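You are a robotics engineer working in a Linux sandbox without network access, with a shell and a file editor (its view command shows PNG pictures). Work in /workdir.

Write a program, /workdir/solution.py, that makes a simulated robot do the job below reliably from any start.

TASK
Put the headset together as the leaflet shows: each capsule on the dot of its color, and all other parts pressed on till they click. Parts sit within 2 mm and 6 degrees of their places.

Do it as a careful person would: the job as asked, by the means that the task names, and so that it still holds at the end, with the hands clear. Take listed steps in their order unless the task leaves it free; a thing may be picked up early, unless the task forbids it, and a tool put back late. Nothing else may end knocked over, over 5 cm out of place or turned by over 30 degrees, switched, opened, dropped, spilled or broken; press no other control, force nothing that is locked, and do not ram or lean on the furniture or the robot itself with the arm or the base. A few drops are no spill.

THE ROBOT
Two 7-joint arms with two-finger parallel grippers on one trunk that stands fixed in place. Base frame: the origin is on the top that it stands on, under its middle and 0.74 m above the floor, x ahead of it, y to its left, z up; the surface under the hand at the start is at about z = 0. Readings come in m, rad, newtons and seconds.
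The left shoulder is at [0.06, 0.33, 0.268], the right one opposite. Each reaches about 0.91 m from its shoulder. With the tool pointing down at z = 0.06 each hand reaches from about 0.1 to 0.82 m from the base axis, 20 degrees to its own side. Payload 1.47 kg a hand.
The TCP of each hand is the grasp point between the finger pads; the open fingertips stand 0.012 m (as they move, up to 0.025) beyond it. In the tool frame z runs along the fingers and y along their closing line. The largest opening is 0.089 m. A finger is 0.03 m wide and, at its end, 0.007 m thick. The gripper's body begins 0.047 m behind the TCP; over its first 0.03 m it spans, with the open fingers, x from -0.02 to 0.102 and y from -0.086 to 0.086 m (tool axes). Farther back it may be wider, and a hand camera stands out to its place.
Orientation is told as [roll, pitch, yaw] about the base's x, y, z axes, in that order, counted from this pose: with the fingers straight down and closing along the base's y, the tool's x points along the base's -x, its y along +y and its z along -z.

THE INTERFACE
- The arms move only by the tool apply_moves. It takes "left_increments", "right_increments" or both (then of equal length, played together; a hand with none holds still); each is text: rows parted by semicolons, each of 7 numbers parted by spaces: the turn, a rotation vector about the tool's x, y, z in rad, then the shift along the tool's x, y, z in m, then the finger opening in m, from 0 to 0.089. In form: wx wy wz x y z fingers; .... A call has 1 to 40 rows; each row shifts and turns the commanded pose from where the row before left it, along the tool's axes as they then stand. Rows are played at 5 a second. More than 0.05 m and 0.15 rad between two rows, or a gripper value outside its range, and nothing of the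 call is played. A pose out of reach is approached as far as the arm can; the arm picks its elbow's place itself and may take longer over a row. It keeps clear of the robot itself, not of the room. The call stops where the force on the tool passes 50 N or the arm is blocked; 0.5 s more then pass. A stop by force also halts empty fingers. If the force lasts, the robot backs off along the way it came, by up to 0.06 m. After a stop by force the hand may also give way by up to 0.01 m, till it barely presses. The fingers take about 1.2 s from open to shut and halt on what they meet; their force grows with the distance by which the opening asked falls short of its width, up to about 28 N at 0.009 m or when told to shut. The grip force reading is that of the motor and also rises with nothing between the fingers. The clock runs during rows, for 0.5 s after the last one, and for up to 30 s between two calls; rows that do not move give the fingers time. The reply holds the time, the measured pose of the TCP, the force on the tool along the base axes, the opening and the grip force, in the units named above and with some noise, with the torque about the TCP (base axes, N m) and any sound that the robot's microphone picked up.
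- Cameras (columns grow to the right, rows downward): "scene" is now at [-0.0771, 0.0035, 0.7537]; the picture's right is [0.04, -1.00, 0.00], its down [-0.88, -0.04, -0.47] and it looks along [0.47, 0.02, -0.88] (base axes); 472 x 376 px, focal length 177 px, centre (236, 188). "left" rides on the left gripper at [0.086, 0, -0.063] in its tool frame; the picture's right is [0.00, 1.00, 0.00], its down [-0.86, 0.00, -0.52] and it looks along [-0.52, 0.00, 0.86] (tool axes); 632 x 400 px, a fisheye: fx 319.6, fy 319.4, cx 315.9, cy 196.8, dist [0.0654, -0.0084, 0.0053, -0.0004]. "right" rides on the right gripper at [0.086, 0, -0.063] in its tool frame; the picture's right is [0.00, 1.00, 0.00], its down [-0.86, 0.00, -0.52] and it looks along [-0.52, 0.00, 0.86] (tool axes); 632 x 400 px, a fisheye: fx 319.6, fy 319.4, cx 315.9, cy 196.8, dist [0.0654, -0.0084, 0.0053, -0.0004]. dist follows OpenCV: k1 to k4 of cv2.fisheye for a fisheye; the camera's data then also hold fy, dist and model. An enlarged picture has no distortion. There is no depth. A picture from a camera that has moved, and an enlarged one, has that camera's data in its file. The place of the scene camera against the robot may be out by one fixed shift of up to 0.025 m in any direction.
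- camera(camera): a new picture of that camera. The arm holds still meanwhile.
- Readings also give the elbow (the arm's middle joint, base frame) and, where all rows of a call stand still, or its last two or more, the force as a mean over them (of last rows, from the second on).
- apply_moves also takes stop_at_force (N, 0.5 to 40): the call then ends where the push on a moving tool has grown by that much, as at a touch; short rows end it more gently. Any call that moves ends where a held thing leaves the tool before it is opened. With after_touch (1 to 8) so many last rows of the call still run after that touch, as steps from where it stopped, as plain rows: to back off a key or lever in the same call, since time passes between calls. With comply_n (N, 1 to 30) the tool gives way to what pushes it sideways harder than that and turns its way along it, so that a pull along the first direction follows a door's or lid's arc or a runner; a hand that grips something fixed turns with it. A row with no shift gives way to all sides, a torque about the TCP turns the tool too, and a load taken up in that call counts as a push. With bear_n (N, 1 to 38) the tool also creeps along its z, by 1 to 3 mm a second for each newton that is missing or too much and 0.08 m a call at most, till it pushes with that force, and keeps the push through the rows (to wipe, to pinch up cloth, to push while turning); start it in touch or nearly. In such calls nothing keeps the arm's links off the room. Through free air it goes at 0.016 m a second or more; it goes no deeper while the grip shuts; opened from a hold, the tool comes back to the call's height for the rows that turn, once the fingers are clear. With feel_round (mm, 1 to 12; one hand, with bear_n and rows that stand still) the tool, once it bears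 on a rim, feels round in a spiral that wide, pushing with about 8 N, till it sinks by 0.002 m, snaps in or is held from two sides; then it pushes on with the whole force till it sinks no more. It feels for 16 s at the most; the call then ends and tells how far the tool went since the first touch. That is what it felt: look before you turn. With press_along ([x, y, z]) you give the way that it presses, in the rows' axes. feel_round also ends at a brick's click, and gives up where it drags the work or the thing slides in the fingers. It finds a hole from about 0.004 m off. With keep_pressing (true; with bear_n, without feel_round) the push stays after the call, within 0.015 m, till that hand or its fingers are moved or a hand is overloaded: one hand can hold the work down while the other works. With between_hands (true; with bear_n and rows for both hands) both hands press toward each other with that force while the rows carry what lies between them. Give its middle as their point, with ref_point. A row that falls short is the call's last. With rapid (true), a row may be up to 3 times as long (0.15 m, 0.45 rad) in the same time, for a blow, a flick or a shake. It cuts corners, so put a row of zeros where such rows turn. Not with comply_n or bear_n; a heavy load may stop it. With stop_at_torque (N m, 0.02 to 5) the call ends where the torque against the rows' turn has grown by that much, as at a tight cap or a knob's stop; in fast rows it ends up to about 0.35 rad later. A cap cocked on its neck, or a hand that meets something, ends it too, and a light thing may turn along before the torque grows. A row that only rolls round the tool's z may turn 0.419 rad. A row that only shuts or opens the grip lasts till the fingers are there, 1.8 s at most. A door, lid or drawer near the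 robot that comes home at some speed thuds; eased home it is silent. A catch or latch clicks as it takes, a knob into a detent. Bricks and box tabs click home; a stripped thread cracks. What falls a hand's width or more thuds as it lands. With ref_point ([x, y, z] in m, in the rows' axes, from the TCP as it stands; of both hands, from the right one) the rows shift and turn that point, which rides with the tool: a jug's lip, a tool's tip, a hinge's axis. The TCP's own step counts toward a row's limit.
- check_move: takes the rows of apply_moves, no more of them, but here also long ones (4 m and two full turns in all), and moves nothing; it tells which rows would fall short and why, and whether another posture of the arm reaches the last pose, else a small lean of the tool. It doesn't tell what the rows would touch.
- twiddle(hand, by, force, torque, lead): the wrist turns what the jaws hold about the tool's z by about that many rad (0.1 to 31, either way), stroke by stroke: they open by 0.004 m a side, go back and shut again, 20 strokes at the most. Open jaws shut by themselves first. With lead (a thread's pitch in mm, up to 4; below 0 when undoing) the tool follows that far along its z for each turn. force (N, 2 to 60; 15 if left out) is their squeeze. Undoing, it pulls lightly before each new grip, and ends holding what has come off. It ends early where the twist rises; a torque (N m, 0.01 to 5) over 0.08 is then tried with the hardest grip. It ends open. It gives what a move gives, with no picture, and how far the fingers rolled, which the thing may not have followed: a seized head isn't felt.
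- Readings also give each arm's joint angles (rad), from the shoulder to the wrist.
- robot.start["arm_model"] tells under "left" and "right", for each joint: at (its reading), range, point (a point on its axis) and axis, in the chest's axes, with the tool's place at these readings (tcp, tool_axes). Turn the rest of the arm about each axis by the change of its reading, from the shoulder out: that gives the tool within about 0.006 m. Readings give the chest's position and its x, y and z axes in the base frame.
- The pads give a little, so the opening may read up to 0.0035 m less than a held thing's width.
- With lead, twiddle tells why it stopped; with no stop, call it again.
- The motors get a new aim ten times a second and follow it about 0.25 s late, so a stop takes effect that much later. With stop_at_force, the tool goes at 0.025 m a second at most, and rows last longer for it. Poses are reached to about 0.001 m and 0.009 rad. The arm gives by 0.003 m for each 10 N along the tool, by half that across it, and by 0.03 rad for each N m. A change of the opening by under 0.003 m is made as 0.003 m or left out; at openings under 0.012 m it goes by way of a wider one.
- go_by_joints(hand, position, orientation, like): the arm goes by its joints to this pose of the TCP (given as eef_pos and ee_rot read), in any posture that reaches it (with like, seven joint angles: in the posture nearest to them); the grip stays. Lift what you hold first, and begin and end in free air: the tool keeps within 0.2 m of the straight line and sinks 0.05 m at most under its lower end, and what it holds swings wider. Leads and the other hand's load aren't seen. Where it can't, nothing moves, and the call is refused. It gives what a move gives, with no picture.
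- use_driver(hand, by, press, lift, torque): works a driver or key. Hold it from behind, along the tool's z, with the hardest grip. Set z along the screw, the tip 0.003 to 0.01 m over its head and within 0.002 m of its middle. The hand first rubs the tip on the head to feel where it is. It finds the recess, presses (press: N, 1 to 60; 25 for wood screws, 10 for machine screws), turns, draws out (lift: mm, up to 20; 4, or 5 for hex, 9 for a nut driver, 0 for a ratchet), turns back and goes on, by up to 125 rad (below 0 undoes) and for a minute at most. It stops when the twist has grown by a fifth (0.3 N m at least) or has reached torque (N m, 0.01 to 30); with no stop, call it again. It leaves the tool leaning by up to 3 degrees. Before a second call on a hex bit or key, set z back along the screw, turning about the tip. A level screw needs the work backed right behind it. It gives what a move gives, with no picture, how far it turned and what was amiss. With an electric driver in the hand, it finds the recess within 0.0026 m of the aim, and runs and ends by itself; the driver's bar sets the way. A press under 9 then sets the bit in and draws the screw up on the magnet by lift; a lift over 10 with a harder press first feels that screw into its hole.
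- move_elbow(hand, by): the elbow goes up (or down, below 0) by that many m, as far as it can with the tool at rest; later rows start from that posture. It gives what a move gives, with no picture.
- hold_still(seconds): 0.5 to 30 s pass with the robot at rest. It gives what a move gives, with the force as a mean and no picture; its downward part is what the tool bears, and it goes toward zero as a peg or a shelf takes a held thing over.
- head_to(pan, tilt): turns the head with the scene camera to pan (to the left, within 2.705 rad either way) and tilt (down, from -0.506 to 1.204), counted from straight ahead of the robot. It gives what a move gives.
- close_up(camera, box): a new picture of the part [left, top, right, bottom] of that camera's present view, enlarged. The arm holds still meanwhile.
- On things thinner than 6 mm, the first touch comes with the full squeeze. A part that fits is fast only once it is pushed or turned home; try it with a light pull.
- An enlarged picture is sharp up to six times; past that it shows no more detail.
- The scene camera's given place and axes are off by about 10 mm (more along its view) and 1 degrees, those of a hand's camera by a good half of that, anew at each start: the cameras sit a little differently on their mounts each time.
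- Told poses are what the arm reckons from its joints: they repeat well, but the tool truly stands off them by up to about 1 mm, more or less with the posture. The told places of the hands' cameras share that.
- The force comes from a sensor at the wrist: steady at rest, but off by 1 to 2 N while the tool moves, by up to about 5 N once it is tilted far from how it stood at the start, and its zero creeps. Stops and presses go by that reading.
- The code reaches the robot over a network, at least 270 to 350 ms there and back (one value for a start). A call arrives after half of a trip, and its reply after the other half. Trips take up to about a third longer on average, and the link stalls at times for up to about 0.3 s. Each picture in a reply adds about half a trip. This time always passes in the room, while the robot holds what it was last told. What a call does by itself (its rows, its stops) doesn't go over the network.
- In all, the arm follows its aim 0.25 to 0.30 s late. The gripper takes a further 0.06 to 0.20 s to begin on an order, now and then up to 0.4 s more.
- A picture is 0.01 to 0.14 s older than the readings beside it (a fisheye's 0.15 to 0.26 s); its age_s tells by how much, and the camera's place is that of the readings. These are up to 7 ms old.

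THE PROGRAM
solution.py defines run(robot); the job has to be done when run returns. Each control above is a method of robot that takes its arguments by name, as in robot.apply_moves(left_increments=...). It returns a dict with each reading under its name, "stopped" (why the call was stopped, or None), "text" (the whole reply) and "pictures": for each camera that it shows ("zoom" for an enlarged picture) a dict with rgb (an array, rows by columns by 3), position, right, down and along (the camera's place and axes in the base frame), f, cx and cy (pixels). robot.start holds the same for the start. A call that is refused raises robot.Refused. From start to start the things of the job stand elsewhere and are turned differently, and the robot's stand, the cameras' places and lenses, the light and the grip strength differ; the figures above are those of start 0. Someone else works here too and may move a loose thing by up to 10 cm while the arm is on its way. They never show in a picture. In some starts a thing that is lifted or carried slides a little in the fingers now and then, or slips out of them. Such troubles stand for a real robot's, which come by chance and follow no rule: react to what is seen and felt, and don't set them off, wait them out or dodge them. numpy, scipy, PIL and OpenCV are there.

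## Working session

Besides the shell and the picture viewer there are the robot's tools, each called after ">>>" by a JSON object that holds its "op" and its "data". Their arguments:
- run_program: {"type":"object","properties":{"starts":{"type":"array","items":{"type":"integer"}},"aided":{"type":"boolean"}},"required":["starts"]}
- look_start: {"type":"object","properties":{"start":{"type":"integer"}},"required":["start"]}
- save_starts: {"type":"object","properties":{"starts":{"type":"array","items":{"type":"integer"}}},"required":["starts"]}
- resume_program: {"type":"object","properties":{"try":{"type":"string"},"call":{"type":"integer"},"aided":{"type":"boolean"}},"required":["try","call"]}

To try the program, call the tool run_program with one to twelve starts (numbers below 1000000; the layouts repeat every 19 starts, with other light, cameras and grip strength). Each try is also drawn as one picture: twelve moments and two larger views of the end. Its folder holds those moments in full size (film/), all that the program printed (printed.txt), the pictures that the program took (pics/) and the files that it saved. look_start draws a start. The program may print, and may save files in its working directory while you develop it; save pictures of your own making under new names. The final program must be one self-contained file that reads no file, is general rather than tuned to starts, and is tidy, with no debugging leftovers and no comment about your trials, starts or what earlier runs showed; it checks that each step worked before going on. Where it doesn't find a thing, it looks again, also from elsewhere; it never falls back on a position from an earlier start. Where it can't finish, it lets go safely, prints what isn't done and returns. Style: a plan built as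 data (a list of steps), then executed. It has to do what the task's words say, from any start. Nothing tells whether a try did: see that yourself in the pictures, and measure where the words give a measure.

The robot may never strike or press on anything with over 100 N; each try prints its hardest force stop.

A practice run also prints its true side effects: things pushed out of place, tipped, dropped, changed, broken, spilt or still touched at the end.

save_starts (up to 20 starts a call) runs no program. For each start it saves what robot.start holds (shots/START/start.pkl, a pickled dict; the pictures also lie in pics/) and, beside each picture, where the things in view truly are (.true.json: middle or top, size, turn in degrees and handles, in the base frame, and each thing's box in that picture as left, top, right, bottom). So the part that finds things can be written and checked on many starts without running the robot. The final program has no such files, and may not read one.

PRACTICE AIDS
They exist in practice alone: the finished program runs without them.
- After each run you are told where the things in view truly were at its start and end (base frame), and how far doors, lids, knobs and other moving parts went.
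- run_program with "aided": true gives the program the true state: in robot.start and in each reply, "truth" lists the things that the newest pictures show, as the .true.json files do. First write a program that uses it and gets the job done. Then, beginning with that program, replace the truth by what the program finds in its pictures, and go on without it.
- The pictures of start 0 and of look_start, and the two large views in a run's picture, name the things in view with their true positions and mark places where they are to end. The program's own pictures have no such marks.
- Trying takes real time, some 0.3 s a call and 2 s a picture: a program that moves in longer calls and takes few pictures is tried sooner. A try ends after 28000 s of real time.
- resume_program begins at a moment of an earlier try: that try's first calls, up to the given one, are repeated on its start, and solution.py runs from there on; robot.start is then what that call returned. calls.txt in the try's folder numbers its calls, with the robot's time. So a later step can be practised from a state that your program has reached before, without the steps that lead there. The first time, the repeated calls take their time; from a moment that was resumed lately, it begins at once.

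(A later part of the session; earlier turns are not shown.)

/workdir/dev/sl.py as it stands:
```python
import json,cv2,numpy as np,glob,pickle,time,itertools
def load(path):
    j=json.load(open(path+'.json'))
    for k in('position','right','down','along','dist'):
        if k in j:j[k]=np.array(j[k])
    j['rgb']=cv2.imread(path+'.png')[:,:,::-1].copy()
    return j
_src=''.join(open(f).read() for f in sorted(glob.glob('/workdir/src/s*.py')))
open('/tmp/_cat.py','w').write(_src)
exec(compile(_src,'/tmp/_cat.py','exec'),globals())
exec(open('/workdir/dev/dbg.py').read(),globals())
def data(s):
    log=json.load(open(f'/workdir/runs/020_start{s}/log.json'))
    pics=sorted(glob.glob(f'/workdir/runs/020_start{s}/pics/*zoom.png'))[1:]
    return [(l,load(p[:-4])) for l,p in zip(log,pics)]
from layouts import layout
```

>>> {"op": "run_program", "data": {"starts": [2,10,18,116]}}

```text
start 2: the program ran to its end; ended at 695 s after 350 calls; force stops 0; side effects: none; picture: runs/025_start2/film.png
truly, at the start (base frame, m): headset frame middle [0.343, 0.134, 0.009], turned -94.0 degrees; blue speaker capsule middle [0.227, 0.261, 0.009], turned -129.0 degrees; red speaker capsule middle [0.391, 0.369, 0.009], turned 60.0 degrees; speaker grille middle [0.364, 0.273, 0.008], turned -49.0 degrees; ear cushion middle [0.107, 0.09, 0.008], turned 147.0 degrees; speaker grille middle [0.377, -0.107, 0.008], turned 132.0 degrees; ear cushion middle [0.298, -0.294, 0.008], turned 145.0 degrees; microphone boom middle [0.24, 0.339, 0.012], turned -96.0 degrees; foam windscreen middle [0.159, 0.002, 0.012], turned -153.0 degrees; headset leaflet middle [0.59, 0.072, 0.133], turned -86.0 degrees
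truly, at the end (base frame, m): headset frame middle [0.353, 0.138, 0.009], turned -95.0 degrees; blue speaker capsule middle [0.293, 0.185, 0.014], turned -134.0 degrees; red speaker capsule middle [0.284, 0.085, 0.014], turned 27.0 degrees; speaker grille middle [0.293, 0.185, 0.018], turned -67.0 degrees; ear cushion middle [0.293, 0.185, 0.027], turned 112.0 degrees; speaker grille middle [0.285, 0.085, 0.018], turned 142.0 degrees; ear cushion middle [0.285, 0.085, 0.027], turned -158.0 degrees; microphone boom middle [0.23, 0.198, 0.015], turned -95.0 degrees; foam windscreen middle [0.191, 0.175, 0.025], turned -163.0 degrees; headset leaflet middle [0.59, 0.072, 0.133], turned -86.0 degrees
[c186] setback at boom onto the peg: the boom has slid in the fingers
[c226] setback at boom onto the peg: the boom does not go onto the peg
[c246] setback at boom onto the peg: the boom has slid in the fingers
[c264] setback at boom onto the peg: the boom has slid in the fingers
[c282] setback at boom onto the peg: the boom has slid in the fingers
[c350] end: 695 s, 60 pictures, real 1093 s, cpu 88

start 10: the program ran to its end; ended at 182 s after 85 calls; force stops 0; side effects: none; picture: runs/025_start10/film.png
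truly, at the start (base frame, m): headset frame middle [0.236, -0.052, 0.009], turned -166.0 degrees; blue speaker capsule middle [-0.009, -0.25, 0.009], turned -30.0 degrees; red speaker capsule middle [0.31, 0.122, 0.009], turned 125.0 degrees; speaker grille middle [0.212, 0.155, 0.008], turned 62.0 degrees; ear cushion middle [0.353, 0.285, 0.008], turned -152.0 degrees; speaker grille middle [0.41, -0.417, 0.008], turned -101.0 degrees; ear cushion middle [0.343, -0.247, 0.008], turned 43.0 degrees; microphone boom middle [0.03, 0.186, 0.012], turned 63.0 degrees; foam windscreen middle [0.145, -0.229, 0.012], turned 173.0 degrees; headset leaflet middle [0.543, -0.036, 0.133], turned -87.0 degrees
truly, at the end (base frame, m): headset frame middle [0.236, -0.052, 0.009], turned -166.0 degrees; blue speaker capsule middle [-0.009, -0.25, 0.009], turned -30.0 degrees; red speaker capsule middle [0.31, 0.122, 0.009], turned 125.0 degrees; speaker grille middle [0.212, 0.155, 0.008], turned 62.0 degrees; ear cushion middle [0.353, 0.285, 0.008], turned -152.0 degrees; speaker grille middle [0.41, -0.417, 0.008], turned -101.0 degrees; ear cushion middle [0.343, -0.247, 0.008], turned 43.0 degrees; microphone boom middle [0.03, 0.186, 0.012], turned 63.0 degrees; foam windscreen middle [0.145, -0.229, 0.012], turned 173.0 degrees; headset leaflet middle [0.543, -0.036, 0.133], turned -87.0 degrees
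[c37] shift blue capsule from [  -7.4 -250.2   -0. ] y0.00
[c50] setback at blue capsule onto the blue dot: the right hand fell short (None)
[c54] setback at blue capsule onto the blue dot: the right hand fell short (None)
[c58] setback at blue capsule onto the blue dot: the right hand fell short (None)
[c62] setback at blue capsule onto the blue dot: the right hand fell short (None)
[c66] setback at blue capsule onto the blue dot: the right hand fell short (None)
[c70] setback at blue capsule onto the blue dot: the right hand fell short (None)
[c74] setback at blue capsule onto the blue dot: the right hand fell short (None)
[c78] setback at blue capsule onto the blue dot: the right hand fell short (None)
[c78] not done: blue capsule onto the blue dot; red capsule onto the red dot; grille onto the blue dot; grille onto the red dot; cushion onto the blue dot; cushion onto the red dot; boom onto the peg; foam onto the pin; withdraw
[c85] end: 182 s, 12 pictures, real 277 s, cpu 59

start 18: the program ran to its end; ended at 852 s after 416 calls; force stops 0; side effects: none; picture: runs/025_start18/film.png
truly, at the start (base frame, m): headset frame middle [0.234, -0.341, 0.009], turned -180.0 degrees; blue speaker capsule middle [0.227, -0.187, 0.009], turned 58.0 degrees; red speaker capsule middle [0.196, 0.109, 0.009], turned 177.0 degrees; speaker grille middle [0.379, 0.078, 0.008], turned 104.0 degrees; ear cushion middle [0.525, 0.127, 0.008], turned -10.0 degrees; speaker grille middle [0.275, -0.044, 0.008], turned -6.0 degrees; ear cushion middle [0.376, -0.309, 0.008], turned 58.0 degrees; microphone boom middle [0.073, 0.141, 0.012], turned -74.0 degrees; foam windscreen middle [0.347, -0.477, 0.012], turned -3.0 degrees; headset leaflet middle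 [0.586, -0.178, 0.133], turned -90.0 degrees
truly, at the end (base frame, m): headset frame middle [0.281, -0.038, 0.009], turned -60.0 degrees; blue speaker capsule middle [0.205, -0.035, 0.014], turned 43.0 degrees; red speaker capsule middle [0.255, -0.121, 0.014], turned 146.0 degrees; speaker grille middle [0.255, -0.121, 0.018], turned 103.0 degrees; ear cushion middle [0.255, -0.121, 0.027], turned -115.0 degrees; speaker grille middle [0.205, -0.034, 0.018], turned -50.0 degrees; ear cushion middle [0.205, -0.034, 0.027], turned 118.0 degrees; microphone boom middle [0.145, -0.059, 0.015], turned -60.0 degrees; foam windscreen middle [0.126, -0.1, 0.025], turned 87.0 degrees
[c17] shift frame from [ 225.5 -279.5    0. ] y-3.14
[c21] setback at lay out frame: the frame is not where it was
[c24] shift frame from [ 225.4 -279.4    0. ] y-3.14
[c34] setback at lay out frame: the grip on the frame is not right
[c35] shift frame from [ 224.7 -277.1    0. ] y-3.13
[c45] setback at lay out frame: the grip on the frame is not right
[c46] shift frame from [ 224.2 -279.3   -0. ] y-3.13
[c203] setback at cushion onto the red dot: the cushion has slid in the fingers
[c233] shift boom from [104.  171.1   0. ] y-1.30
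[c237] setback at boom onto the peg: no hand gets there
[c237] shift boom from [104.  171.1   0. ] y-1.30
[c268] setback at boom onto the peg: the boom has slid in the fingers
[c286] setback at boom onto the peg: the boom has slid in the fingers
[c328] setback at boom onto the peg: the boom does not go onto the peg
[c348] setback at boom onto the peg: the boom has slid in the fingers
[c416] end: 852 s, 71 pictures, real 1352 s, cpu 126

start 116: the program ran to its end; ended at 3484 s after 1146 calls; force stops 0; side effects: none; picture: runs/025_start116/film.png
truly, at the start (base frame, m): headset frame middle [0.343, 0.134, 0.009], turned -94.0 degrees; blue speaker capsule middle [0.227, 0.261, 0.009], turned -129.0 degrees; red speaker capsule middle [0.391, 0.369, 0.009], turned 60.0 degrees; speaker grille middle [0.364, 0.273, 0.008], turned -49.0 degrees; ear cushion middle [0.107, 0.09, 0.008], turned 147.0 degrees; speaker grille middle [0.377, -0.107, 0.008], turned 132.0 degrees; ear cushion middle [0.298, -0.294, 0.008], turned 145.0 degrees; microphone boom middle [0.24, 0.339, 0.012], turned -96.0 degrees; foam windscreen middle [0.159, 0.002, 0.012], turned -153.0 degrees; headset leaflet middle [0.59, 0.072, 0.133], turned -86.0 degrees
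truly, at the end (base frame, m): headset frame middle [0.346, 0.134, 0.009], turned -93.0 degrees; blue speaker capsule middle [0.284, 0.178, 0.014], turned -117.0 degrees; red speaker capsule middle [0.278, 0.078, 0.014], turned 13.0 degrees; speaker grille middle [0.284, 0.179, 0.018], turned -67.0 degrees; ear cushion middle [0.284, 0.179, 0.027], turned 113.0 degrees; speaker grille middle [0.278, 0.079, 0.018], turned 143.0 degrees; ear cushion middle [0.278, 0.079, 0.027], turned -158.0 degrees; microphone boom middle [0.22, 0.189, 0.016], turned -93.0 degrees; foam windscreen middle [0.159, 0.002, 0.012], turned -153.0 degrees
[c221] setback at boom onto the peg: the boom is not on the peg
[c364] setback at boom onto the peg: not found: boom
[c493] setback at boom onto the peg: not found: boom
[c623] setback at boom onto the peg: not found: boom
[c757] setback at boom onto the peg: not found: boom
[c885] setback at boom onto the peg: not found: boom
[c1016] setback at boom onto the peg: not found: boom
[c1144] setback at boom onto the peg: not found: boom
[c1144] not done: boom onto the peg; foam onto the pin; withdraw
[c1146] end: 3484 s, 311 pictures, real 4943 s, cpu 1435
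```

```bash
cd /workdir; ls runs/025_start2; grep -n "" runs/025_start2/log.txt | sed -n '1,60p' | cut -c1-150
```

```text
calls.txt
film
film.png
log.txt
pics
printed.txt
solution.py
views.json
1:[3s c3]    picture 0 left [448.1 299.  277.2] y-0.00 open 39.6
2:[3s c3]    camera left [-82.9  -2.   67.1]
3:[7s c6]    picture 1 right [456.5 -77.5 274.9] y0.00 open 39.9
4:[7s c6]    camera right [-79.5   6.6  66. ]
5:[7s c6] done: get bearings
6:[19s c9]    picture 2 right [451.   -2.3 300.8] y-0.84 t0.54 open 88.4
7:[19s c9]     found frame q0.65 [276.1 129.8   0. ] y-1.63
8:[19s c9]     found grille q0.66 [ 374.5 -106.5    0. ] y0.00
9:[19s c9]     found grille q0.61 [361.1 274.3   0. ] y-0.00
10:[19s c9]     found foam q0.92 [155.5   1.9  -0. ] y0.00
11:[19s c9]   missing: ['blue capsule', 'red capsule', 'cushion', 'cushion', 'boom']
12:[46s c14]    picture 3 right [315.1 112.8 299.6] y-0.50 t0.54 open 88.7
13:[46s c14]     kept frame q0.75 [276.3 128.7   0. ] y-1.63
14:[46s c14]     kept grille q0.51 [ 375.1 -106.4   -0. ] y0.00
15:[46s c14]     kept grille q0.62 [360.7 272.7   0. ] y0.00
16:[46s c14]     kept foam q0.94 [156.6   1.1  -0. ] y0.00
17:[46s c14]     found blue capsule q0.78 [224.  260.5   0. ] y0.00
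18:[46s c14]     found red capsule q0.78 [387.3 368.   -0. ] y0.00
19:[46s c14]     found cushion q0.76 [104.3  89.1   0. ] y-0.00
20:[46s c14]     found boom q0.73 [276.4 360.6   0. ] y-1.69
21:[46s c14]   missing: ['cushion']
22:[58s c17]    picture 4 right [ 313.8 -238.   300.4] y-1.19 t0.54 open 88.4
23:[58s c17]     kept grille q0.67 [ 375.1 -105.    -0. ] y0.00
24:[58s c17]     kept foam q0.89 [156.5   3.7  -0. ] y0.00
25:[58s c17]     found cushion q0.96 [ 296.  -291.4   -0. ] y-0.00
26:[58s c17]   missing: []
27:[58s c17] done: lay out frame
28:[58s c17]  pick blue capsule [224.  260.5   0. ] y0.00
29:[68s c19]   approach left cost 2.6 [224.  260.5  35.1] y2.62 twist -0.1
30:[70s c21]    picture 5 left [223.4 260.9  78.9] y2.62 open 42.3
31:[70s c21]     fit blue capsule r12/250 q0.80/306 [227.  260.4  -0. ] y2.62 moved 3.0
32:[75s c23]    sink 5 N -> False at 0.5 [227.1 260.9  35.6] clicks 0 F[ 0.1  0.1 -0.3]
33:[78s c26]    picture 6 left [226.7 260.9  35.4] y2.62 open 27.5
34:[78s c26]     fit blue capsule r4/250 q0.82/258 [226.7 260.9  -0. ] y2.62 moved 0.6
35:[80s c27]  place blue capsule onto the blue dot
36:[84s c29]   approach left cost 0.0 [279.4 178.6  40.5] y2.56 twist 0.0
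37:[84s c30]    picture 7 left [254.9 194.9  85.5] y2.56 open 27.5
38:[84s c30]     load q0.84/260 shift [ 0.  0. -0.] tilt 0.01
39:[84s c30]     fit frame r10/250 q0.69/1029 [278.9 128.5   0. ] y-1.64 moved 2.8
40:[84s c30]     fit frame r1/20.0 q0.77/356 [278.9 128.6   0. ] y-1.64 moved 0.1
41:[89s c32]    lined up [ 0.3  0.2 -0.1]
42:[92s c33]    sink 4 N -> False at 0.1 [282.2 178.8  40.6] clicks 0 F[ 0.   0.4 -0.3]
43:[92s c33]    height 5.2 (by hand 5.2)
44:[96s c35]  press blue capsule onto the blue dot
45:[98s c37]   approach left cost 0.0 [282.1 178.4  51.4] y2.55 twist 0.0
46:[100s c39]    picture 8 left [257.9 195.   96.3] y2.55 open 20.4
47:[100s c39]     fit frame r10/250 q0.69/938 [279.2 128.3   0. ] y-1.64 moved 0.5
48:[100s c39]     fit blue capsule r4/250 q0.84/275 [282.8 178.5   5.1] y-1.64 moved 0.4
49:[100s c39] done: blue capsule onto the blue dot
50:[100s c39]  pick red capsule [387.3 368.   -0. ] y0.00
51:[105s c41]   approach left cost 0.0 [387.3 368.   35.1] y-3.14 twist -0.1
52:[107s c43]    picture 9 left [386.1 368.3  80.6] y-3.14 open 41.7
53:[107s c43]     fit red capsule r12/250 q0.85/306 [390.9 368.2  -0. ] y3.14 moved 3.6
54:[112s c45]    sink 5 N -> False at -0.3 [391.  368.5  34.8] clicks 0 F[ 0.  -0.1  0. ]
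55:[114s c48]    picture 10 left [391.  368.6  35. ] y-3.14 open 27.5
56:[114s c48]     fit red capsule r4/250 q0.82/259 [390.4 368.5  -0. ] y3.14 moved 0.5
57:[117s c49]  place red capsule onto the red dot
58:[122s c51]   approach left cost 0.0 [276.3  78.1  40.1] y2.55 twist 0.3
59:[122s c52]    picture 11 left [251.6  94.3  84.7] y2.55 open 27.5
60:[122s c52]     load q0.82/259 shift [ 0. -0. -0.] tilt 0.00
```

```bash
cd /workdir; awk '/pick boom/{f=1} f' runs/025_start2/log.txt | grep -v "missing\|kept" | cut -c1-140
```

```text
[336s c163]  pick boom [276.4 360.6   0. ] y-1.69
[347s c167]   approach left cost 1.1 [259.6 362.6  27.4] y3.02 twist -0.3
[348s c169]    picture 31 left [259.3 362.4  72.4] y3.02 open 29.6
[348s c169]     fit boom r12/250 q0.66/288 [279.6 360.5   0. ] y-1.68 moved 3.2
[353s c171]    sink 5 N -> False at -0.2 [263.  362.9  27.2] clicks 3 F[ 0.5 -0.1 -0.2]
[356s c174]    picture 32 left [263.1 362.9  27.1] y3.03 open 16.0
[356s c174]     fit boom r4/250 q0.51/326 [280.  360.9  -0. ] y-1.69 moved 0.6
[359s c175]  place boom onto the peg
[367s c179]   approach left cost 1.9 [246.8 213.5  29.9] y3.07 twist 0.5
[367s c180]    picture 33 left [217.7 216.1  73.8] y3.07 open 16.0
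[367s c180]     load q0.41/319 shift [ 0.9  0.1 -0. ] tilt 0.01
[367s c180]     fit frame r10/250 q0.63/197 [284.1 128.7   0. ] y-1.63 moved 2.4
[367s c180]     fit frame r1/15.5 q0.58/124 [284.1 128.7   0. ] y-1.63 moved 0.0
[371s c181]    lined up [ 0.1 -0.2  0.7]
[373s c182]     ! 5 (left hand): the force on the tool changed by as much as was asked | heard None
[373s c182]    sink 4 N -> True at 5.4 [246.3 215.   36.1] clicks 3 F[ 0.  -0.2 -0.4]
[373s c182]    height 9.0 (by hand 9.0)
[378s c185]   approach left cost 2.0 [245.5 215.3  29.9] y3.08 twist 0.5
[378s c186]    picture 34 left [215.8 217.3  75.3] y3.08 open 16.0
[378s c186]     load q0.43/317 shift [ 1.1  0.1 -0. ] tilt 0.01
[378s c186] setback at boom onto the peg: the boom has slid in the fingers
[378s c186]  put down boom near [232.8 216.1  48.3] y-1.63
[382s c188]   approach left cost 4.8 [215.9 137.2  27.1] y3.08 twist 0.8
[387s c189]     ! 19 (left hand): the force on the tool changed by as much as was asked | heard None
[387s c189]    sink 4 N -> True at 1.1 [215.8 136.7  27.2] clicks 3 F[ 0.2 -0.1  0.2]
[390s c191]  pick boom [232.8 136.1   0. ] y-1.63
[393s c193]   approach left cost 0.1 [215.9 137.1  27.4] y3.08 twist 0.8
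[394s c195]    picture 35 left [216.9 137.5  72.8] y3.08 open 29.9
[394s c195]     fit boom r12/250 q0.66/265 [232.6 136.   -0. ] y-1.63 moved 0.2
[400s c197]    sink 5 N -> False at -0.3 [215.4 136.5  27.1] clicks 3 F[ 0.3  0.  -0.3]
[402s c200]    picture 36 left [215.2 136.6  27.2] y3.08 open 16.0
[402s c200]     fit boom r4/250 q0.46/321 [232.5 135.4  -0. ] y-1.64 moved 0.5
[405s c201]  place boom onto the peg
[409s c203]   approach left cost 1.9 [245.2 215.3  30. ] y3.08 twist 0.5
[409s c204]    picture 37 left [215.5 216.4  74.8] y3.08 open 16.0
[409s c204]     load q0.42/322 shift [ 0.7  0.1 -0. ] tilt 0.00
[409s c204]     fit frame r10/250 q0.64/195 [284.2 128.5   0. ] y-1.64 moved 0.4
[409s c204]     fit frame r1/15.5 q0.61/124 [284.2 128.6   0. ] y-1.64 moved 0.0
[414s c206]    lined up [ 0.3 -0.3  0.5]
[416s c207]     ! 4 (left hand): the force on the tool changed by as much as was asked | heard None
[416s c207]    sink 4 N -> True at 5.9 [246.4 215.2  36.7] clicks 3 F[-0.2 -0.1 -0.3]
[416s c207]    height 9.6 (by hand 9.6)
[421s c210]   approach left cost 1.9 [245.6 215.3  30. ] y3.08 twist 0.5
[421s c211]    picture 38 left [215.5 217.5  74.8] y3.08 open 16.0
[421s c211]     load q0.43/321 shift [ 0.7  0.1 -0. ] tilt 0.00
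[421s c211]     fit frame r10/250 q0.61/199 [284.  128.2   0. ] y-1.64 moved 0.3
[421s c211]     fit frame r1/15.5 q0.60/128 [284.  128.2   0. ] y-1.64 moved 0.1
[426s c212]    lined up [ 0.2 -0.2 -0.1]
[427s c213]     ! 4 (left hand): the force on the tool changed by as much as was asked | heard None
[427s c213]    sink 4 N -> True at 5.7 [246.3 215.1  36.5] clicks 3 F[ 0.3 -0.3 -0.1]
[427s c213]    height 9.3 (by hand 9.3)
[432s c216]   approach left cost 1.9 [245.7 215.   30. ] y3.08 twist 0.5
[432s c217]    picture 39 left [215.2 216.5  75.1] y3.07 open 16.0
[432s c217]     load q0.42/322 shift [ 0.7  0.  -0. ] tilt 0.01
[432s c217]     fit frame r10/250 q0.64/194 [284.2 128.1   0. ] y-1.64 moved 0.1
[432s c217]     fit frame r1/15.5 q0.62/124 [284.2 128.1   0. ] y-1.64 moved 0.0
[436s c218]    lined up [ 0.3  0.5 -0.3]
[438s c219]     ! 5 (left hand): the force on the tool changed by as much as was asked | heard None
[438s c219]    sink 4 N -> True at 5.4 [246.1 215.3  36.2] clicks 3 F[-0.3 -0.3  0. ]
[438s c219]    height 9.0 (by hand 9.0)
[443s c222]   approach left cost 1.9 [245.6 214.9  30. ] y3.08 twist 0.5
[443s c223]    picture 40 left [215.3 216.8  75.3] y3.08 open 16.0
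[443s c223]     load q0.41/322 shift [ 0.7  0.  -0. ] tilt 0.01
[443s c223]     fit frame r10/250 q0.63/194 [284.4 128.3   0. ] y-1.64 moved 0.3
[443s c223]     fit frame r1/15.5 q0.62/124 [284.4 128.3   0. ] y-1.64 moved 0.0
[448s c224]    lined up [ 0.5  0.4 -0.5]
[449s c225]     ! 4 (left hand): the force on the tool changed by as much as was asked | heard None
[449s c225]    sink 4 N -> True at 6.4 [248.2 215.5  37.2] clicks 3 F[ 0.2 -0.1  0. ]
[449s c225]    height 10.0 (by hand 10.0)
[451s c226] setback at boom onto the peg: the boom does not go onto the peg
[451s c226]  put down boom near [264.7 214.3  54.4] y-1.64
[455s c228]   approach left cost 5.7 [207.4 135.5  27.2] y3.07 twist 0.9
[460s c229]     ! 19 (left hand): the force on the tool changed by as much as was asked | heard None
[460s c229]    sink 4 N -> True at 1.1 [207.9 134.8  27.3] clicks 3 F[ 0.4 -0.2  0.2]
[463s c231]  pick boom [224.7 134.3   0. ] y-1.64
[478s c235]   approach right cost 0.4 [207.7 135.5  27.4] y3.07 twist -1.3
[479s c237]    picture 41 right [207.8 135.5  72.4] y3.07 open 29.6
[479s c237]     fit boom r12/250 q0.49/330 [226.3 133.1   0. ] y-1.65 moved 2.0
[484s c239]    sink 5 N -> False at -0.1 [209.3 134.3  27.3] clicks 1 F[-0.4  0.3  0.4]
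[487s c242]    picture 42 right [209.3 134.2  27.3] y3.06 open 16.0
[487s c242]     fit boom r4/250 q0.39/341 [226.2 132.6   0. ] y-1.65 moved 0.4
[490s c243]  place boom onto the peg
[493s c245]   approach right cost 3.4 [246.3 215.3  30.1] y3.08 twist -1.3
[493s c246]    picture 43 right [216.2 218.1  74.9] y3.08 open 16.0
[493s c246]     load q0.46/333 shift [ 1.1  0.  -0. ] tilt 0.02
[493s c246] setback at boom onto the peg: the boom has slid in the fingers
[493s c246]  put down boom near [233.1 216.8  47.6] y-1.64
[498s c248]   approach right cost 5.0 [216.2 138.2  27.3] y3.08 twist -1.3
[503s c249]    sink 4 N -> False at 0.9 [216.4 138.4  27.2] clicks 1 F[-0.3  0.3  2.2]
[507s c251]  pick boom [233.1 136.8   0. ] y-1.64
[510s c253]   approach right cost 0.4 [216.1 138.   27.4] y3.08 twist -1.3
[511s c255]    picture 44 right [216.6 138.5  72.5] y3.07 open 29.9
[511s c255]     fit boom r12/250 q0.51/318 [234.1 137.5   0. ] y-1.64 moved 1.2
[516s c257]    sink 5 N -> False at 0.0 [217.5 138.2  27.4] clicks 1 F[-0.3  0.2  0.6]
[519s c260]    picture 45 right [217.4 138.1  27.4] y3.08 open 16.0
[519s c260]     fit boom r4/250 q0.40/335 [233.1 137.    0. ] y-1.64 moved 1.1
[522s c261]  place boom onto the peg
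[526s c263]   approach right cost 3.6 [247.5 215.   30.2] y3.08 twist -1.3
[526s c264]    picture 46 right [217.3 216.5  74.5] y3.08 open 16.0
[526s c264]     load q0.44/330 shift [ 1.1  0.  -0. ] tilt 0.02
[526s c264] setback at boom onto the peg: the boom has slid in the fingers
[526s c264]  put down boom near [233.  215.4  47.1] y-1.64
[530s c266]   approach right cost 5.0 [217.3 136.5  27.4] y3.08 twist -1.3
[535s c267]    sink 4 N -> False at 0.7 [217.5 137.3  27.1] clicks 1 F[ 0.  -0.1  1.7]
[539s c269]  pick boom [233.  135.4   0. ] y-1.64
[541s c271]   approach right cost 0.4 [216.1 136.6  27.4] y3.08 twist -1.3
[543s c273]    picture 47 right [216.4 136.8  71.7] y3.07 open 29.9
[543s c273]     fit boom r12/250 q0.51/351 [233.5 136.6   0. ] y-1.63 moved 1.1
[548s c275]    sink 5 N -> False at 0.1 [216.2 137.5  27.5] clicks 1 F[-0.3  0.3  0.5]
[551s c278]    picture 48 right [216.2 137.5  27.6] y3.08 open 16.0
[551s c278]     fit boom r4/250 q0.38/341 [233.2 136.2   0. ] y-1.64 moved 0.3
[554s c279]  place boom onto the peg
[557s c281]   approach right cost 3.4 [246.2 215.2  30.4] y3.08 twist -1.3
[557s c282]    picture 49 right [216.2 217.3  75.4] y3.08 open 16.0
[557s c282]     load q0.45/333 shift [1.2 0.  0. ] tilt 0.02
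[557s c282] setback at boom onto the peg: the boom has slid in the fingers
[557s c282]  put down boom near [233.2 216.   47.8] y-1.64
[562s c284]   approach right cost 5.0 [216.2 137.3  27.6] y3.08 twist -1.3
[566s c285]    sink 4 N -> False at 0.8 [216.  137.3  27.4] clicks 1 F[-0.5  0.6  2.7]
[570s c287]  pick boom [233.2 136.    0. ] y-1.64
[573s c289]   approach right cost 0.4 [216.3 137.2  27.4] y3.07 twist -1.3
[574s c291]    picture 50 right [216.5 137.4  72.6] y3.07 open 29.9
[574s c291]     fit boom r12/250 q0.50/319 [233.3 136.3   0. ] y-1.64 moved 0.2
[580s c293]    sink 5 N -> False at -1.2 [216.4 137.4  26.2] clicks 1 F[-0.4  0.2  0.6]
[582s c296]    picture 51 right [216.4 137.2  26.3] y3.07 open 16.0
[582s c296]     fit boom r4/250 q0.38/338 [233.  135.9   0. ] y-1.64 moved 0.4
[585s c297]  place boom onto the peg
[588s c299]   approach right cost 3.2 [246.6 215.2  29.1] y3.08 twist -1.3
[588s c300]    picture 52 right [215.8 216.7  74.1] y3.07 open 16.0
[588s c300]     load q0.44/331 shift [ 1. -0. -0.] tilt 0.02
[588s c300]     fit frame r10/250 q0.71/193 [284.8 127.8   0. ] y-1.64 moved 1.0
[588s c300]     fit frame r1/15.5 q0.66/134 [284.9 127.7   0. ] y-1.64 moved 0.1
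[594s c302]    lined up [-0.3  0.1  0.4]
[596s c303]    sink 4 N -> True at 5.6 [247.9 215.1  35.5] clicks 1 F[-0.4  0.2  0.6]
[596s c303]    height 9.4 (by hand 9.4)
[602s c306]   approach right cost 3.1 [247.5 214.9  29.1] y3.07 twist -1.3
[602s c307]    picture 53 right [217.7 217.5  74.1] y3.07 open 16.0
[602s c307]     load q0.46/332 shift [ 1. -0. -0.] tilt 0.02
[602s c307]     fit frame r10/250 q0.69/196 [284.8 127.9   0. ] y-1.65 moved 0.5
[602s c307]     fit frame r1/15.5 q0.63/134 [284.8 127.9   0. ] y-1.65 moved 0.0
[606s c308]    lined up [-0.6 -0.3 -0.4]
[608s c309]    sink 4 N -> True at 0.8 [248.4 214.9  30.7] clicks 1 F[-0.2  0.1  1. ]
[608s c309]    height 4.4 (by hand 4.4)
[612s c311]  press boom onto the peg
[615s c313]   approach right cost 2.4 [256.5 214.4  44.2] y3.06 twist -1.3
[616s c315]    picture 54 right [226.  216.6  89. ] y3.06 open 0.0
[616s c315]     fit frame r10/250 q0.75/141 [284.9 127.9   0. ] y-1.65 moved 0.4
[616s c315]     fit boom r4/250 q0.35/465 [266.7 213.2   3.8] y-1.66 moved 1.9
[624s c317]    sink 24 N -> True at 19.5 [259.  217.8  41.7] clicks 1 F[-0.9 -0.7  2.7]
[628s c318]     ! 15 (right hand): the force on the tool changed by as much as was asked | heard snap
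[628s c318]    sink 32 N -> True at 22.5 [261.1 221.8  40.7] clicks 2 F[-0.6 -0.4  2.6]
[630s c319] done: boom onto the peg
[630s c319]  pick foam [156.5   3.7  -0. ] y0.00
[647s c323]   approach left cost 0.4 [156.5   3.7  29.3] y2.09 twist 0.2
[648s c325]    picture 55 left [155.8   4.   74.3] y2.09 open 35.2
[648s c325]     fit foam r12/250 q0.73/98 [158.3   1.5  -0. ] y2.09 moved 2.8
[653s c327]    sink 5 N -> False at 0.2 [158.2   1.5  29.5] clicks 3 F[-0.2  0.1 -0.2]
[656s c330]    picture 56 left [158.1   1.6  29.6] y2.09 open 19.6
[656s c330]     fit foam r4/250 q0.61/65 [158.2   1.6  -0. ] y2.09 moved 0.2
[659s c331]  place foam onto the pin
[663s c333]   approach left cost 1.2 [187.1 168.   42.4] y2.01 twist -0.2
[663s c334]    picture 57 left [174.3 194.4  87.9] y2.01 open 19.6
[663s c334]     load q0.57/67 shift [ 0.  -0.3 -0. ] tilt 0.01
[663s c334]     fit frame r10/250 q0.64/401 [288.1 135.    0. ] y-1.66 moved 8.1
[663s c334]     fit frame r1/16.5 q0.58/209 [288.  134.9   0. ] y-1.66 moved 0.2
[670s c337]    lined up [-0.3 -0.5 -0.3]
[674s c338]    sink 4 N -> False at 1.0 [189.9 174.4  44.2] clicks 3 F[0.  0.  0.2]
[674s c339]    picture 58 left [189.9 174.4  44.2] y2.00 open 19.6
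[674s c339]    height 14.6 (by hand 14.6)
[678s c341]  press foam onto the pin
[680s c343]   approach left cost 1.2 [190.5 175.4  65.2] y2.01 twist -0.3
[682s c345]    picture 59 left [177.6 202.  110. ] y2.01 open 0.0
[682s c345]     fit frame r10/250 q0.69/312 [287.8 134.6   0. ] y-1.65 moved 0.8
[682s c345]     fit foam r4/250 q0.84/98 [189.8 174.2  13.8] y-1.65 moved 0.5
[689s c347]     ! 9 (left hand): the force on the tool changed by as much as was asked | heard snap
[689s c347]    sink 9 N -> True at 7.4 [190.  175.1  58.1] clicks 4 F[-0.6  0.5  2.1]
[691s c348] done: foam onto the pin
[695s c350] done: withdraw
[695s c350] end: 695 s, 60 pictures, real 1093 s, cpu 88
```

```bash
cd /workdir; cat dev/ov.py; python3 dev/ov.py 025_start2 2 1 32r 32 33r 33
```

```text
"""ov.py RUN cols scale n n n: overlays of the last fits in these pictures -> /tmp/a.png"""
import sys; sys.path.insert(0,'/workdir/dev')
from sl import *
KINDS={k.name:k for k in (BLUE_CAPSULE,RED_CAPSULE,GRILLE,CUSHION,FOAM,BOOM,FRAME)}
class Run:
    def __init__(s,name):
        s.dir=glob.glob(f'/workdir/runs/{name}')[0]; s.V=json.load(open(s.dir+'/views.json'))
        s.pics=sorted(glob.glob(s.dir+'/pics/*zoom.png'))
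    def view(s,n):
        d=s.V.get(str(n))
        P=lambda a:Pose(a[0],np.array(a[1]))
        v=View(load(s.pics[n][:-4]),P(d['place']),[(fingers_shape(d['opening'],70,.8),P(d['hand'])*SIDEWAYS)]); v.hand=P(d['hand'])
        v.fits=[(f[0],P(f[1:3]),f[3]) for f in d['fits']]
        return v
    def held(s,n):
        for k in range(n,0,-1):
            for f in s.V.get(str(k),{'fits':[]})['fits']:
                if k<n and f[0] in KINDS and f[0]!='frame' and abs(f[1][2])<.5: return f[0]
def draw(v,items,tag='',dots=True):
    im=np.clip(255*(v.image/255.)**0.6,0,255).astype('u1')
    for shape,pose in items if dots else []:
        pts,tan=v.outline(shape,pose)
        if not len(pts): continue
        px,nr=v.trace(pts,tan,pose); off,cl=v.nearest_edges(px,nr,3)
        for p,o,c in zip(px,off,cl):
            cv2.circle(im,tuple((np.clip(p,-1e4,1e4)*16).round().astype(int).tolist()),18,(0,255,0) if abs(o)<1 and c>.4 else (255,255,0) if c>.4 else (255,0,255),-1,cv2.LINE_AA,4)
    im=cv2.resize(im[::-1,::-1],(632,632)); cv2.putText(im,tag,(5,30),0,.9,(0,200,255),2); return im
def sheet(ims,cols,scale=1,out='/tmp/a.png'):
    ims=ims+[ims[0]*0]*(-len(ims)%cols)
    cv2.imwrite(out,cv2.resize(np.vstack([np.hstack(ims[i:i+cols]) for i in range(0,len(ims),cols)])[:,:,::-1],None,fx=scale,fy=scale,interpolation=cv2.INTER_AREA))
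if __name__=='__main__':
    r=Run(sys.argv[1]); ims=[]
    for a in sys.argv[4:]:
        n=int(a.rstrip('r'))
        if a.endswith('r') or str(n) not in r.V:
            im=cv2.resize((255*(cv2.imread(r.pics[n])[::-1,::-1,::-1]/255.)**.6).astype('u1'),(632,632)); cv2.putText(im,str(n),(5,30),0,.9,(0,200,255),2); ims.append(im); continue
        v=r.view(n); last={(r.held(n) if k=='load' else k):p for k,p,q in v.fits}
        ims.append(draw(v,[(KINDS[k].shape,p) for k,p in last.items()],str(n)))
    sheet(ims,int(sys.argv[2]),float(sys.argv[3]))
```

View /tmp/a.png

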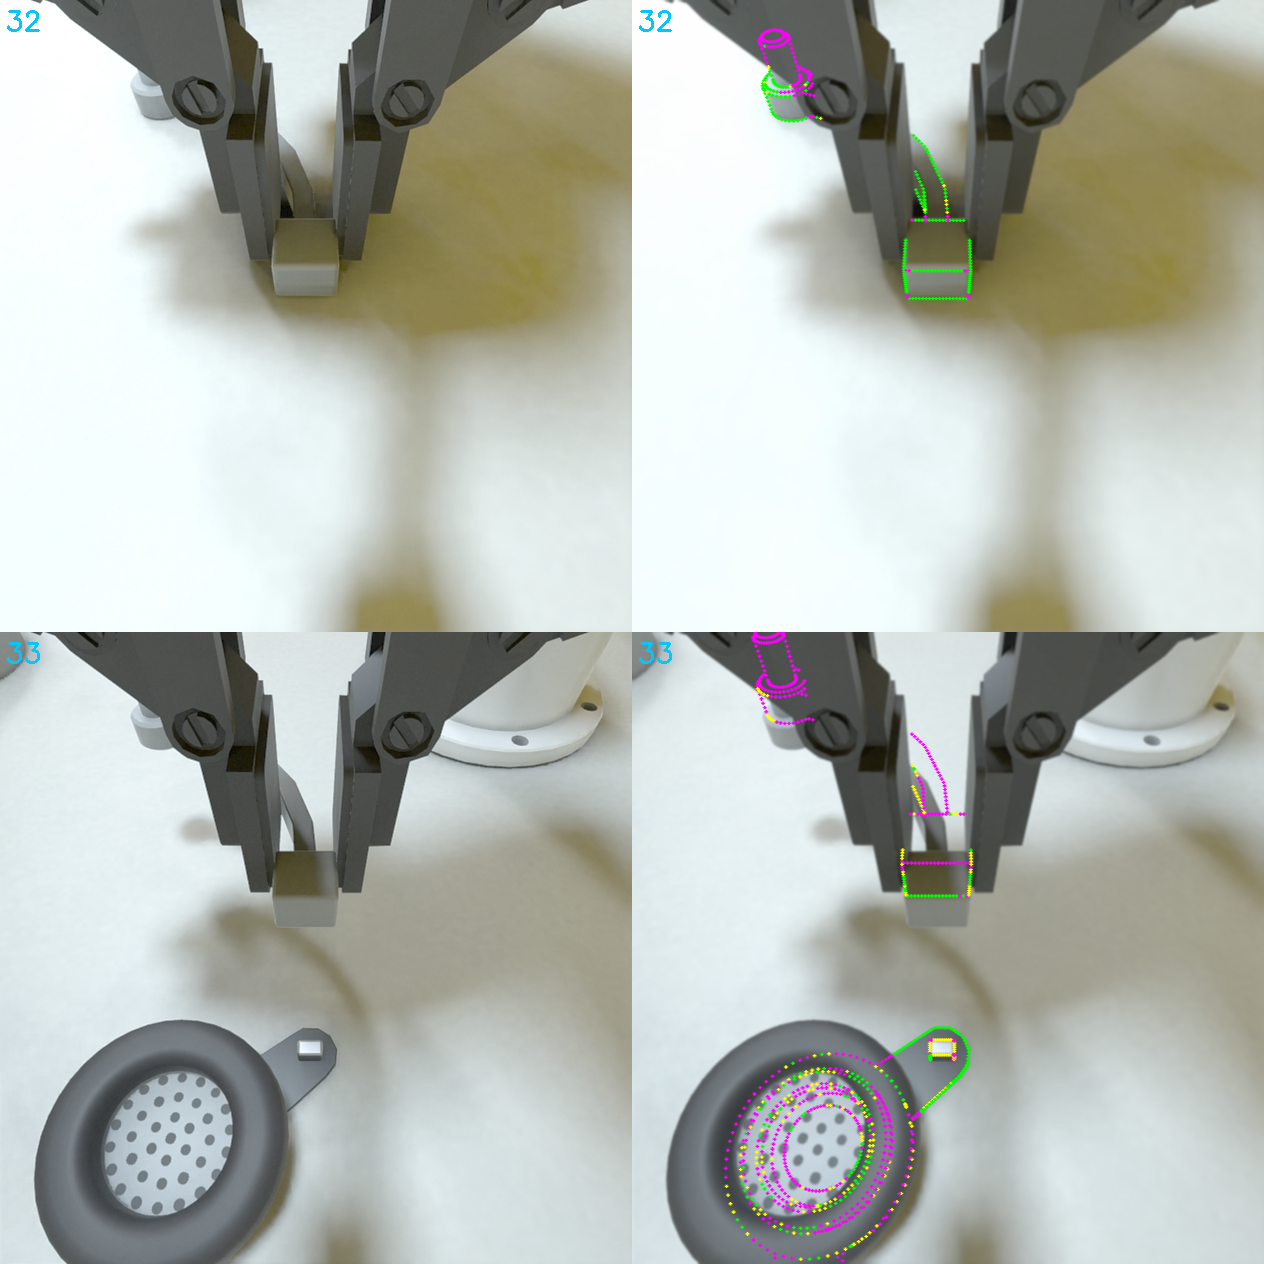

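```bash
cd /workdir; awk '/shift blue/{f=1} f' runs/025_start10/log.txt | head -24 | cut -c1-200; sed -n '38,56p' runs/025_start10/calls.txt | cut -c1-260; echo; awk '/shift frame/{f=1} f' runs/025_start18/log.txt | grep -v "missing\|kept" | head -48 | cut -c1-150
```

```text
[114s c37] shift blue capsule from [  -7.4 -250.2   -0. ] y0.00
[114s c37]  pick blue capsule [  -7.4 -250.2   -0. ] y0.00
[128s c39]   approach right cost 2.7 [ -11.3 -246.3   29.9] y-0.79 t0.52 twist 0.1
[130s c41]    picture 10 right [ -11.8 -247.2   75.5] y-0.78 t0.52 open 42.0
[130s c41]     fit blue capsule r12/250 q0.79/284 [  -8.5 -250.4   -0. ] y-0.79 moved 1.2
[135s c43]    sink 5 N -> False at 0.1 [ -12.9 -245.9   30. ] clicks 0 F[ 0.  -0.6 -0.3]
[138s c46]    picture 11 right [ -12.8 -245.9   30.1] y-0.79 t0.52 open 27.6
[138s c46]     fit blue capsule r4/250 q0.66/241 [  -8.7 -250.    -0. ] y-0.79 moved 0.4
[143s c50] setback at blue capsule onto the blue dot: the right hand fell short (None)
[147s c54] setback at blue capsule onto the blue dot: the right hand fell short (None)
[151s c58] setback at blue capsule onto the blue dot: the right hand fell short (None)
[156s c62] setback at blue capsule onto the blue dot: the right hand fell short (None)
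[160s c66] setback at blue capsule onto the blue dot: the right hand fell short (None)
[164s c70] setback at blue capsule onto the blue dot: the right hand fell short (None)
[168s c74] setback at blue capsule onto the blue dot: the right hand fell short (None)
[172s c78] setback at blue capsule onto the blue dot: the right hand fell short (None)
[172s c78] not done: blue capsule onto the blue dot; red capsule onto the red dot; grille onto the blue dot; grille onto the red dot; cushion onto the blue dot; cushion onto the red dot; boom onto the
[176s c80]    sink 4 N -> True at 2.0 [ -13.2 -246.1   30.1] clicks 0 F[ 0.3 -0.8  0.3]
[182s c85] end: 182 s, 12 pictures, real 277 s, cpu 59
38 120.7 s check_move
39 128.5 s apply_moves
40 130.4 s apply_moves
41 130.7 s close_up
42 132.6 s apply_moves
43 135.2 s apply_moves
44 136.9 s apply_moves
45 137.9 s apply_moves
46 138.3 s close_up
47 139.8 s apply_moves
48 140.8 s apply_moves
49 141.9 s apply_moves
50 142.9 s apply_moves
51 144.0 s apply_moves
52 145.0 s apply_moves
53 146.1 s apply_moves
54 147.1 s apply_moves
55 148.2 s apply_moves
56 149.2 s apply_moves

[55s c17] shift frame from [ 225.5 -279.5    0. ] y-3.14
[55s c17]  pick frame [ 225.5 -279.5    0. ] y-3.14
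[72s c19]   approach right cost 0.7 [ 289.7 -401.1   27.8] y1.09 twist -1.8
[74s c21]    picture 5 right [ 289.7 -401.1   72.9] y1.09 open 20.9
[74s c21]     fit frame r12/250 q0.45/720 [ 225.2 -278.3   -0. ] y3.14 moved 1.4
[74s c21] setback at lay out frame: the frame is not where it was
[79s c24]    picture 6 right [ 331.4 -330.1  300. ] y1.54 t0.20 open 88.8
[79s c24]     found frame q0.63 [ 225.4 -279.4    0. ] y-3.14
[79s c24] shift frame from [ 225.4 -279.4    0. ] y-3.14
[79s c24]  pick frame [ 225.4 -279.4    0. ] y-3.14
[98s c26]   approach right cost 0.4 [ 289.1 -401.1   27.8] y-2.06 twist 1.4
[100s c28]    picture 7 right [ 288.  -401.2   73.4] y-2.06 open 21.1
[100s c28]     fit frame r12/250 q0.65/429 [ 224.7 -277.1    0. ] y-3.13 moved 3.1
[106s c30]    sink 5 N -> False at 0.2 [ 290.1 -398.8   28. ] clicks 0 F[-0.3 -0.4 -0.2]
[108s c33]    picture 8 right [ 290.1 -398.8   28. ] y-2.05 open 7.1
[108s c33]     fit frame r4/250 q0.28/211 [ 224.6 -278.2    0. ] y-3.13 moved 0.9
[111s c34] setback at lay out frame: the grip on the frame is not right
[113s c35] shift frame from [ 224.7 -277.1    0. ] y-3.13
[113s c35]  pick frame [ 224.7 -277.1    0. ] y-3.13
[125s c37]   approach right cost 3.7 [ 289.8 -398.1   27.8] y1.09 twist -1.8
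[126s c39]    picture 9 right [ 289.6 -398.4   73. ] y1.09 open 21.1
[126s c39]     fit frame r12/250 q0.48/725 [ 224.2 -279.3   -0. ] y-3.13 moved 2.3
[131s c41]    sink 5 N -> False at 0.1 [ 289.5 -400.7   27.9] clicks 0 F[ 0.1  0.  -0.2]
[134s c44]    picture 10 right [ 289.3 -400.6   27.7] y1.10 open 7.1
[134s c44]     fit frame r4/250 q0.34/447 [ 221.4 -280.9   -0. ] y-3.13 moved 2.9
[136s c45] setback at lay out frame: the grip on the frame is not right
[139s c46] shift frame from [ 224.2 -279.3   -0. ] y-3.13
[139s c46]  pick frame [ 224.2 -279.3   -0. ] y-3.13
[147s c48]   approach right cost 1.5 [ 226.1 -436.8   28.2] y-3.13 twist 0.6
[149s c50]    picture 11 right [ 225.9 -436.6   73.2] y-3.13 open 26.5
[149s c50]     fit frame r12/250 q0.52/278 [ 222.6 -280.5   -0. ] y-3.11 moved 2.1
[154s c52]    sink 5 N -> False at 0.0 [ 228.1 -438.6   28.2] clicks 0 F[-0.3  0.1  0.3]
[157s c55]    picture 12 right [ 228.3 -438.7   28.3] y-3.11 open 12.7
[157s c55]     fit frame r4/250 q0.36/140 [ 223.5 -282.5   -0. ] y-3.12 moved 2.2
[160s c56]  put down frame near [224.2 -79.3   0. ] y-1.03
[173s c60]   approach right cost 0.3 [357.9   1.5  28.3] y-1.03 twist 1.3
[178s c61]    sink 4 N -> False at 0.7 [357.5   1.8  28. ] clicks 0 F[-0.2  0.2 -0.3]
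[182s c63] done: lay out frame
[182s c63]  pick blue capsule [ 228.3 -190.3   -0. ] y-0.00
[186s c65]   approach right cost 0.6 [ 228.3 -190.3   35.1] y-1.83 twist 0.6
[187s c67]    picture 13 right [ 228.9 -189.9   79.4] y-1.83 open 42.0
[187s c67]     fit blue capsule r12/250 q0.77/306 [ 227.2 -186.9   -0. ] y-1.83 moved 3.5
[192s c69]    sink 5 N -> False at 0.3 [ 226.9 -187.5   35.4] clicks 0 F[0.1 0.2 0.2]
[195s c72]    picture 14 right [ 226.9 -187.5   35.6] y-1.83 open 27.6
[195s c72]     fit blue capsule r4/250 q0.71/261 [ 227.  -187.4   -0. ] y-1.83 moved 0.5
[198s c73]  place blue capsule onto the blue dot
[201s c75]   approach right cost 0.0 [198.5 -36.5  40.7] y-2.08 twist -0.1
[201s c76]    picture 15 right [183.7 -61.8  86. ] y-2.08 open 27.6
```

```bash
cd /workdir; for r in 2 18 116; do echo "== $r"; grep -E " place |load q|height|sink (9|16|24|32|38) N|setback|press " runs/025_start$r/log.txt | head -95 | sed -E 's/^\[[0-9]+s c[0-9]+\] +//; s/ onto the / > /; s/ \(by hand.*//; s/ N -> True at.*clicks/N c/; s/ F\[.*//; s/load q/q/; s/ shift//; s/ tilt/ t/; s/ +/ /g' | tr '\n' ';' | sed 's/place /\n/g' | cut -c1-330; echo; done
```

```text
== 2

blue capsule > blue dot;q0.84/260 [ 0. 0. -0.] t 0.01;height 5.2;press blue capsule > blue dot;
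red capsule > red dot;q0.82/259 [ 0. -0. -0.] t 0.00;height 5.1;press red capsule > red dot;
grille > blue dot;q0.83/152 [ 0. -0. 0.] t 0.00;height 10.4;press grille > blue dot;sink 24N c 1;
grille > red dot;q0.79/157 [0. 0. 0.] t 0.01;height 10.4;press grille > red dot;sink 24N c 2;
cushion > blue dot;q0.54/162 [ 0.1 0.3 -0. ] t 0.01;height 20.5;press cushion > blue dot;sink 24N c 3;
cushion > red dot;q0.47/163 [ 0.1 0.1 -0. ] t 0.00;height 18.5;press cushion > red dot;sink 24N c 1;
boom > peg;q0.41/319 [ 0.9 0.1 -0. ] t 0.01;height 9.0;q0.43/317 [ 1.1 0.1 -0. ] t 0.01;setback at boom > peg: the boom has slid in the fingers;
boom > peg;q0.42/322 [ 0.7 0.1 -0. ] t 0.00;height 9.6;q0.43/321 [ 0.7 0.1 -0. ] t 0.00;height 9.3;q0.42/322 [ 0.7 0. -0. ] t 0.01;height 9.0;q0.41/322 [ 0.7 0. -0. ] t 0.01;height 10.0;setback at boom > peg: the boom does not go onto the peg;
boom > peg;q0.46/333 [ 1.1 0. -0. ] t 0.02;setback at boom > peg: the boom has slid in the fingers;
boom > peg;q0.44/330 [ 1.1 0. -0. ] t 0.02;setback at boom > peg: the boom has slid in the fingers;
boom > peg;q0.45/333 [1.2 0. 0. ] t 0.02;setback at boom > peg: the boom has slid in the fingers;
boom > peg;q0.44/331 [ 1. -0. -0.] t 0.02;height 9.4;q0.46/332 [ 1. -0. -0.] t 0.02;height 4.4;press boom > peg;sink 24N c 1;sink 32N c 2;
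foam > pin;q0.57/67 [ 0. -0.3 -0. ] t 0.01;height 14.6;press foam > pin;sink 9N c 4;

== 18
setback at lay out frame: the frame is not where it was;setback at lay out frame: the grip on the frame is not right;setback at lay out frame: the grip on the frame is not right;
blue capsule > blue dot;q0.75/261 [ 0. 0. -0.] t 0.00;height 5.4;press blue capsule > blue dot;
red capsule > red dot;q0.74/260 [ 0. 0. -0.] t 0.00;height 5.1;press red capsule > red dot;
grille > blue dot;q0.73/146 [ 0.1 0. -0. ] t 0.00;height 10.5;press grille > blue dot;sink 24N c 1;
grille > red dot;q0.66/150 [ 0.1 0. -0. ] t 0.01;height 10.4;press grille > red dot;sink 24N c 2;
cushion > blue dot;q0.40/161 [-0.2 -0. -0. ] t 0.01;height 19.6;press cushion > blue dot;sink 24N c 3;
cushion > red dot;q0.44/163 [ 0.3 0.5 -0. ] t 0.01;height 23.3;q0.46/172 [0.5 1.2 0. ] t 0.00;setback at cushion > red dot: the cushion has slid in the fingers;
cushion > red dot;q0.43/161 [-0.4 -0.4 -0. ] t 0.00;height 19.4;press cushion > red dot;sink 24N c 1;setback at boom > peg: no hand gets there;
boom > peg;q0.46/331 [ 1.3 0.1 -0. ] t 0.02;setback at boom > peg: the boom has slid in the fingers;
boom > peg;q0.48/330 [ 1.3 0.1 -0. ] t 0.01;setback at boom > peg: the boom has slid in the fingers;
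boom > peg;q0.42/332 [ 0.5 0.1 -0. ] t 0.01;height 8.9;q0.42/331 [ 0.6 0.1 -0. ] t 0.01;height 9.1;q0.41/331 [ 0.5 0.1 -0. ] t 0.01;height 9.5;q0.42/331 [ 0.5 0.1 -0. ] t 0.01;height 9.7;setback at boom > peg: the boom does not go onto the peg;
boom > peg;q0.49/337 [ 1.1 -0.1 -0. ] t 0.00;setback at boom > peg: the boom has slid in the fingers;
boom > peg;q0.49/335 [-0.6 -0.4 -0. ] t 0.00;height 8.1;q0.49/335 [-0.6 -0.3 -0. ] t 0.00;height 3.7;press boom > peg;sink 24N c 2;
foam > pin;q0.47/67 [ 0.5 0.3 -0. ] t 0.01;height 13.5;press foam > pin;sink 9N c 4;

== 116

blue capsule > blue dot;q0.73/261 [ 0. 0. -0.] t 0.01;height 5.0;press blue capsule > blue dot;
red capsule > red dot;q0.71/262 [ 0.1 -0. -0. ] t 0.00;height 5.1;press red capsule > red dot;
grille > blue dot;q0.70/149 [ 0.1 -0.1 -0. ] t 0.00;height 10.3;press grille > blue dot;sink 24N c 1;
grille > red dot;q0.79/154 [ 0.1 -0. -0. ] t 0.00;height 10.1;press grille > red dot;sink 24N c 2;
cushion > blue dot;q0.39/159 [ 0.1 0.2 -0. ] t 0.00;height 19.2;press cushion > blue dot;sink 24N c 3;
cushion > red dot;q0.41/161 [-0.2 0.6 -0. ] t 0.00;height 18.8;press cushion > red dot;sink 24N c 1;
boom > peg;q0.46/300 [ 0.6 0.2 -0. ] t 0.01;height 9.2;q0.46/300 [ 0.6 0.2 -0. ] t 0.01;height 9.5;q0.45/300 [ 0.6 0.1 -0. ] t 0.01;height 4.2;press boom > peg;setback at boom > peg: the boom is not on the peg;setback at boom > peg: not found: boom;setback at boom > peg: not found: boom;setback at boom > peg: not found: boom;set
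```

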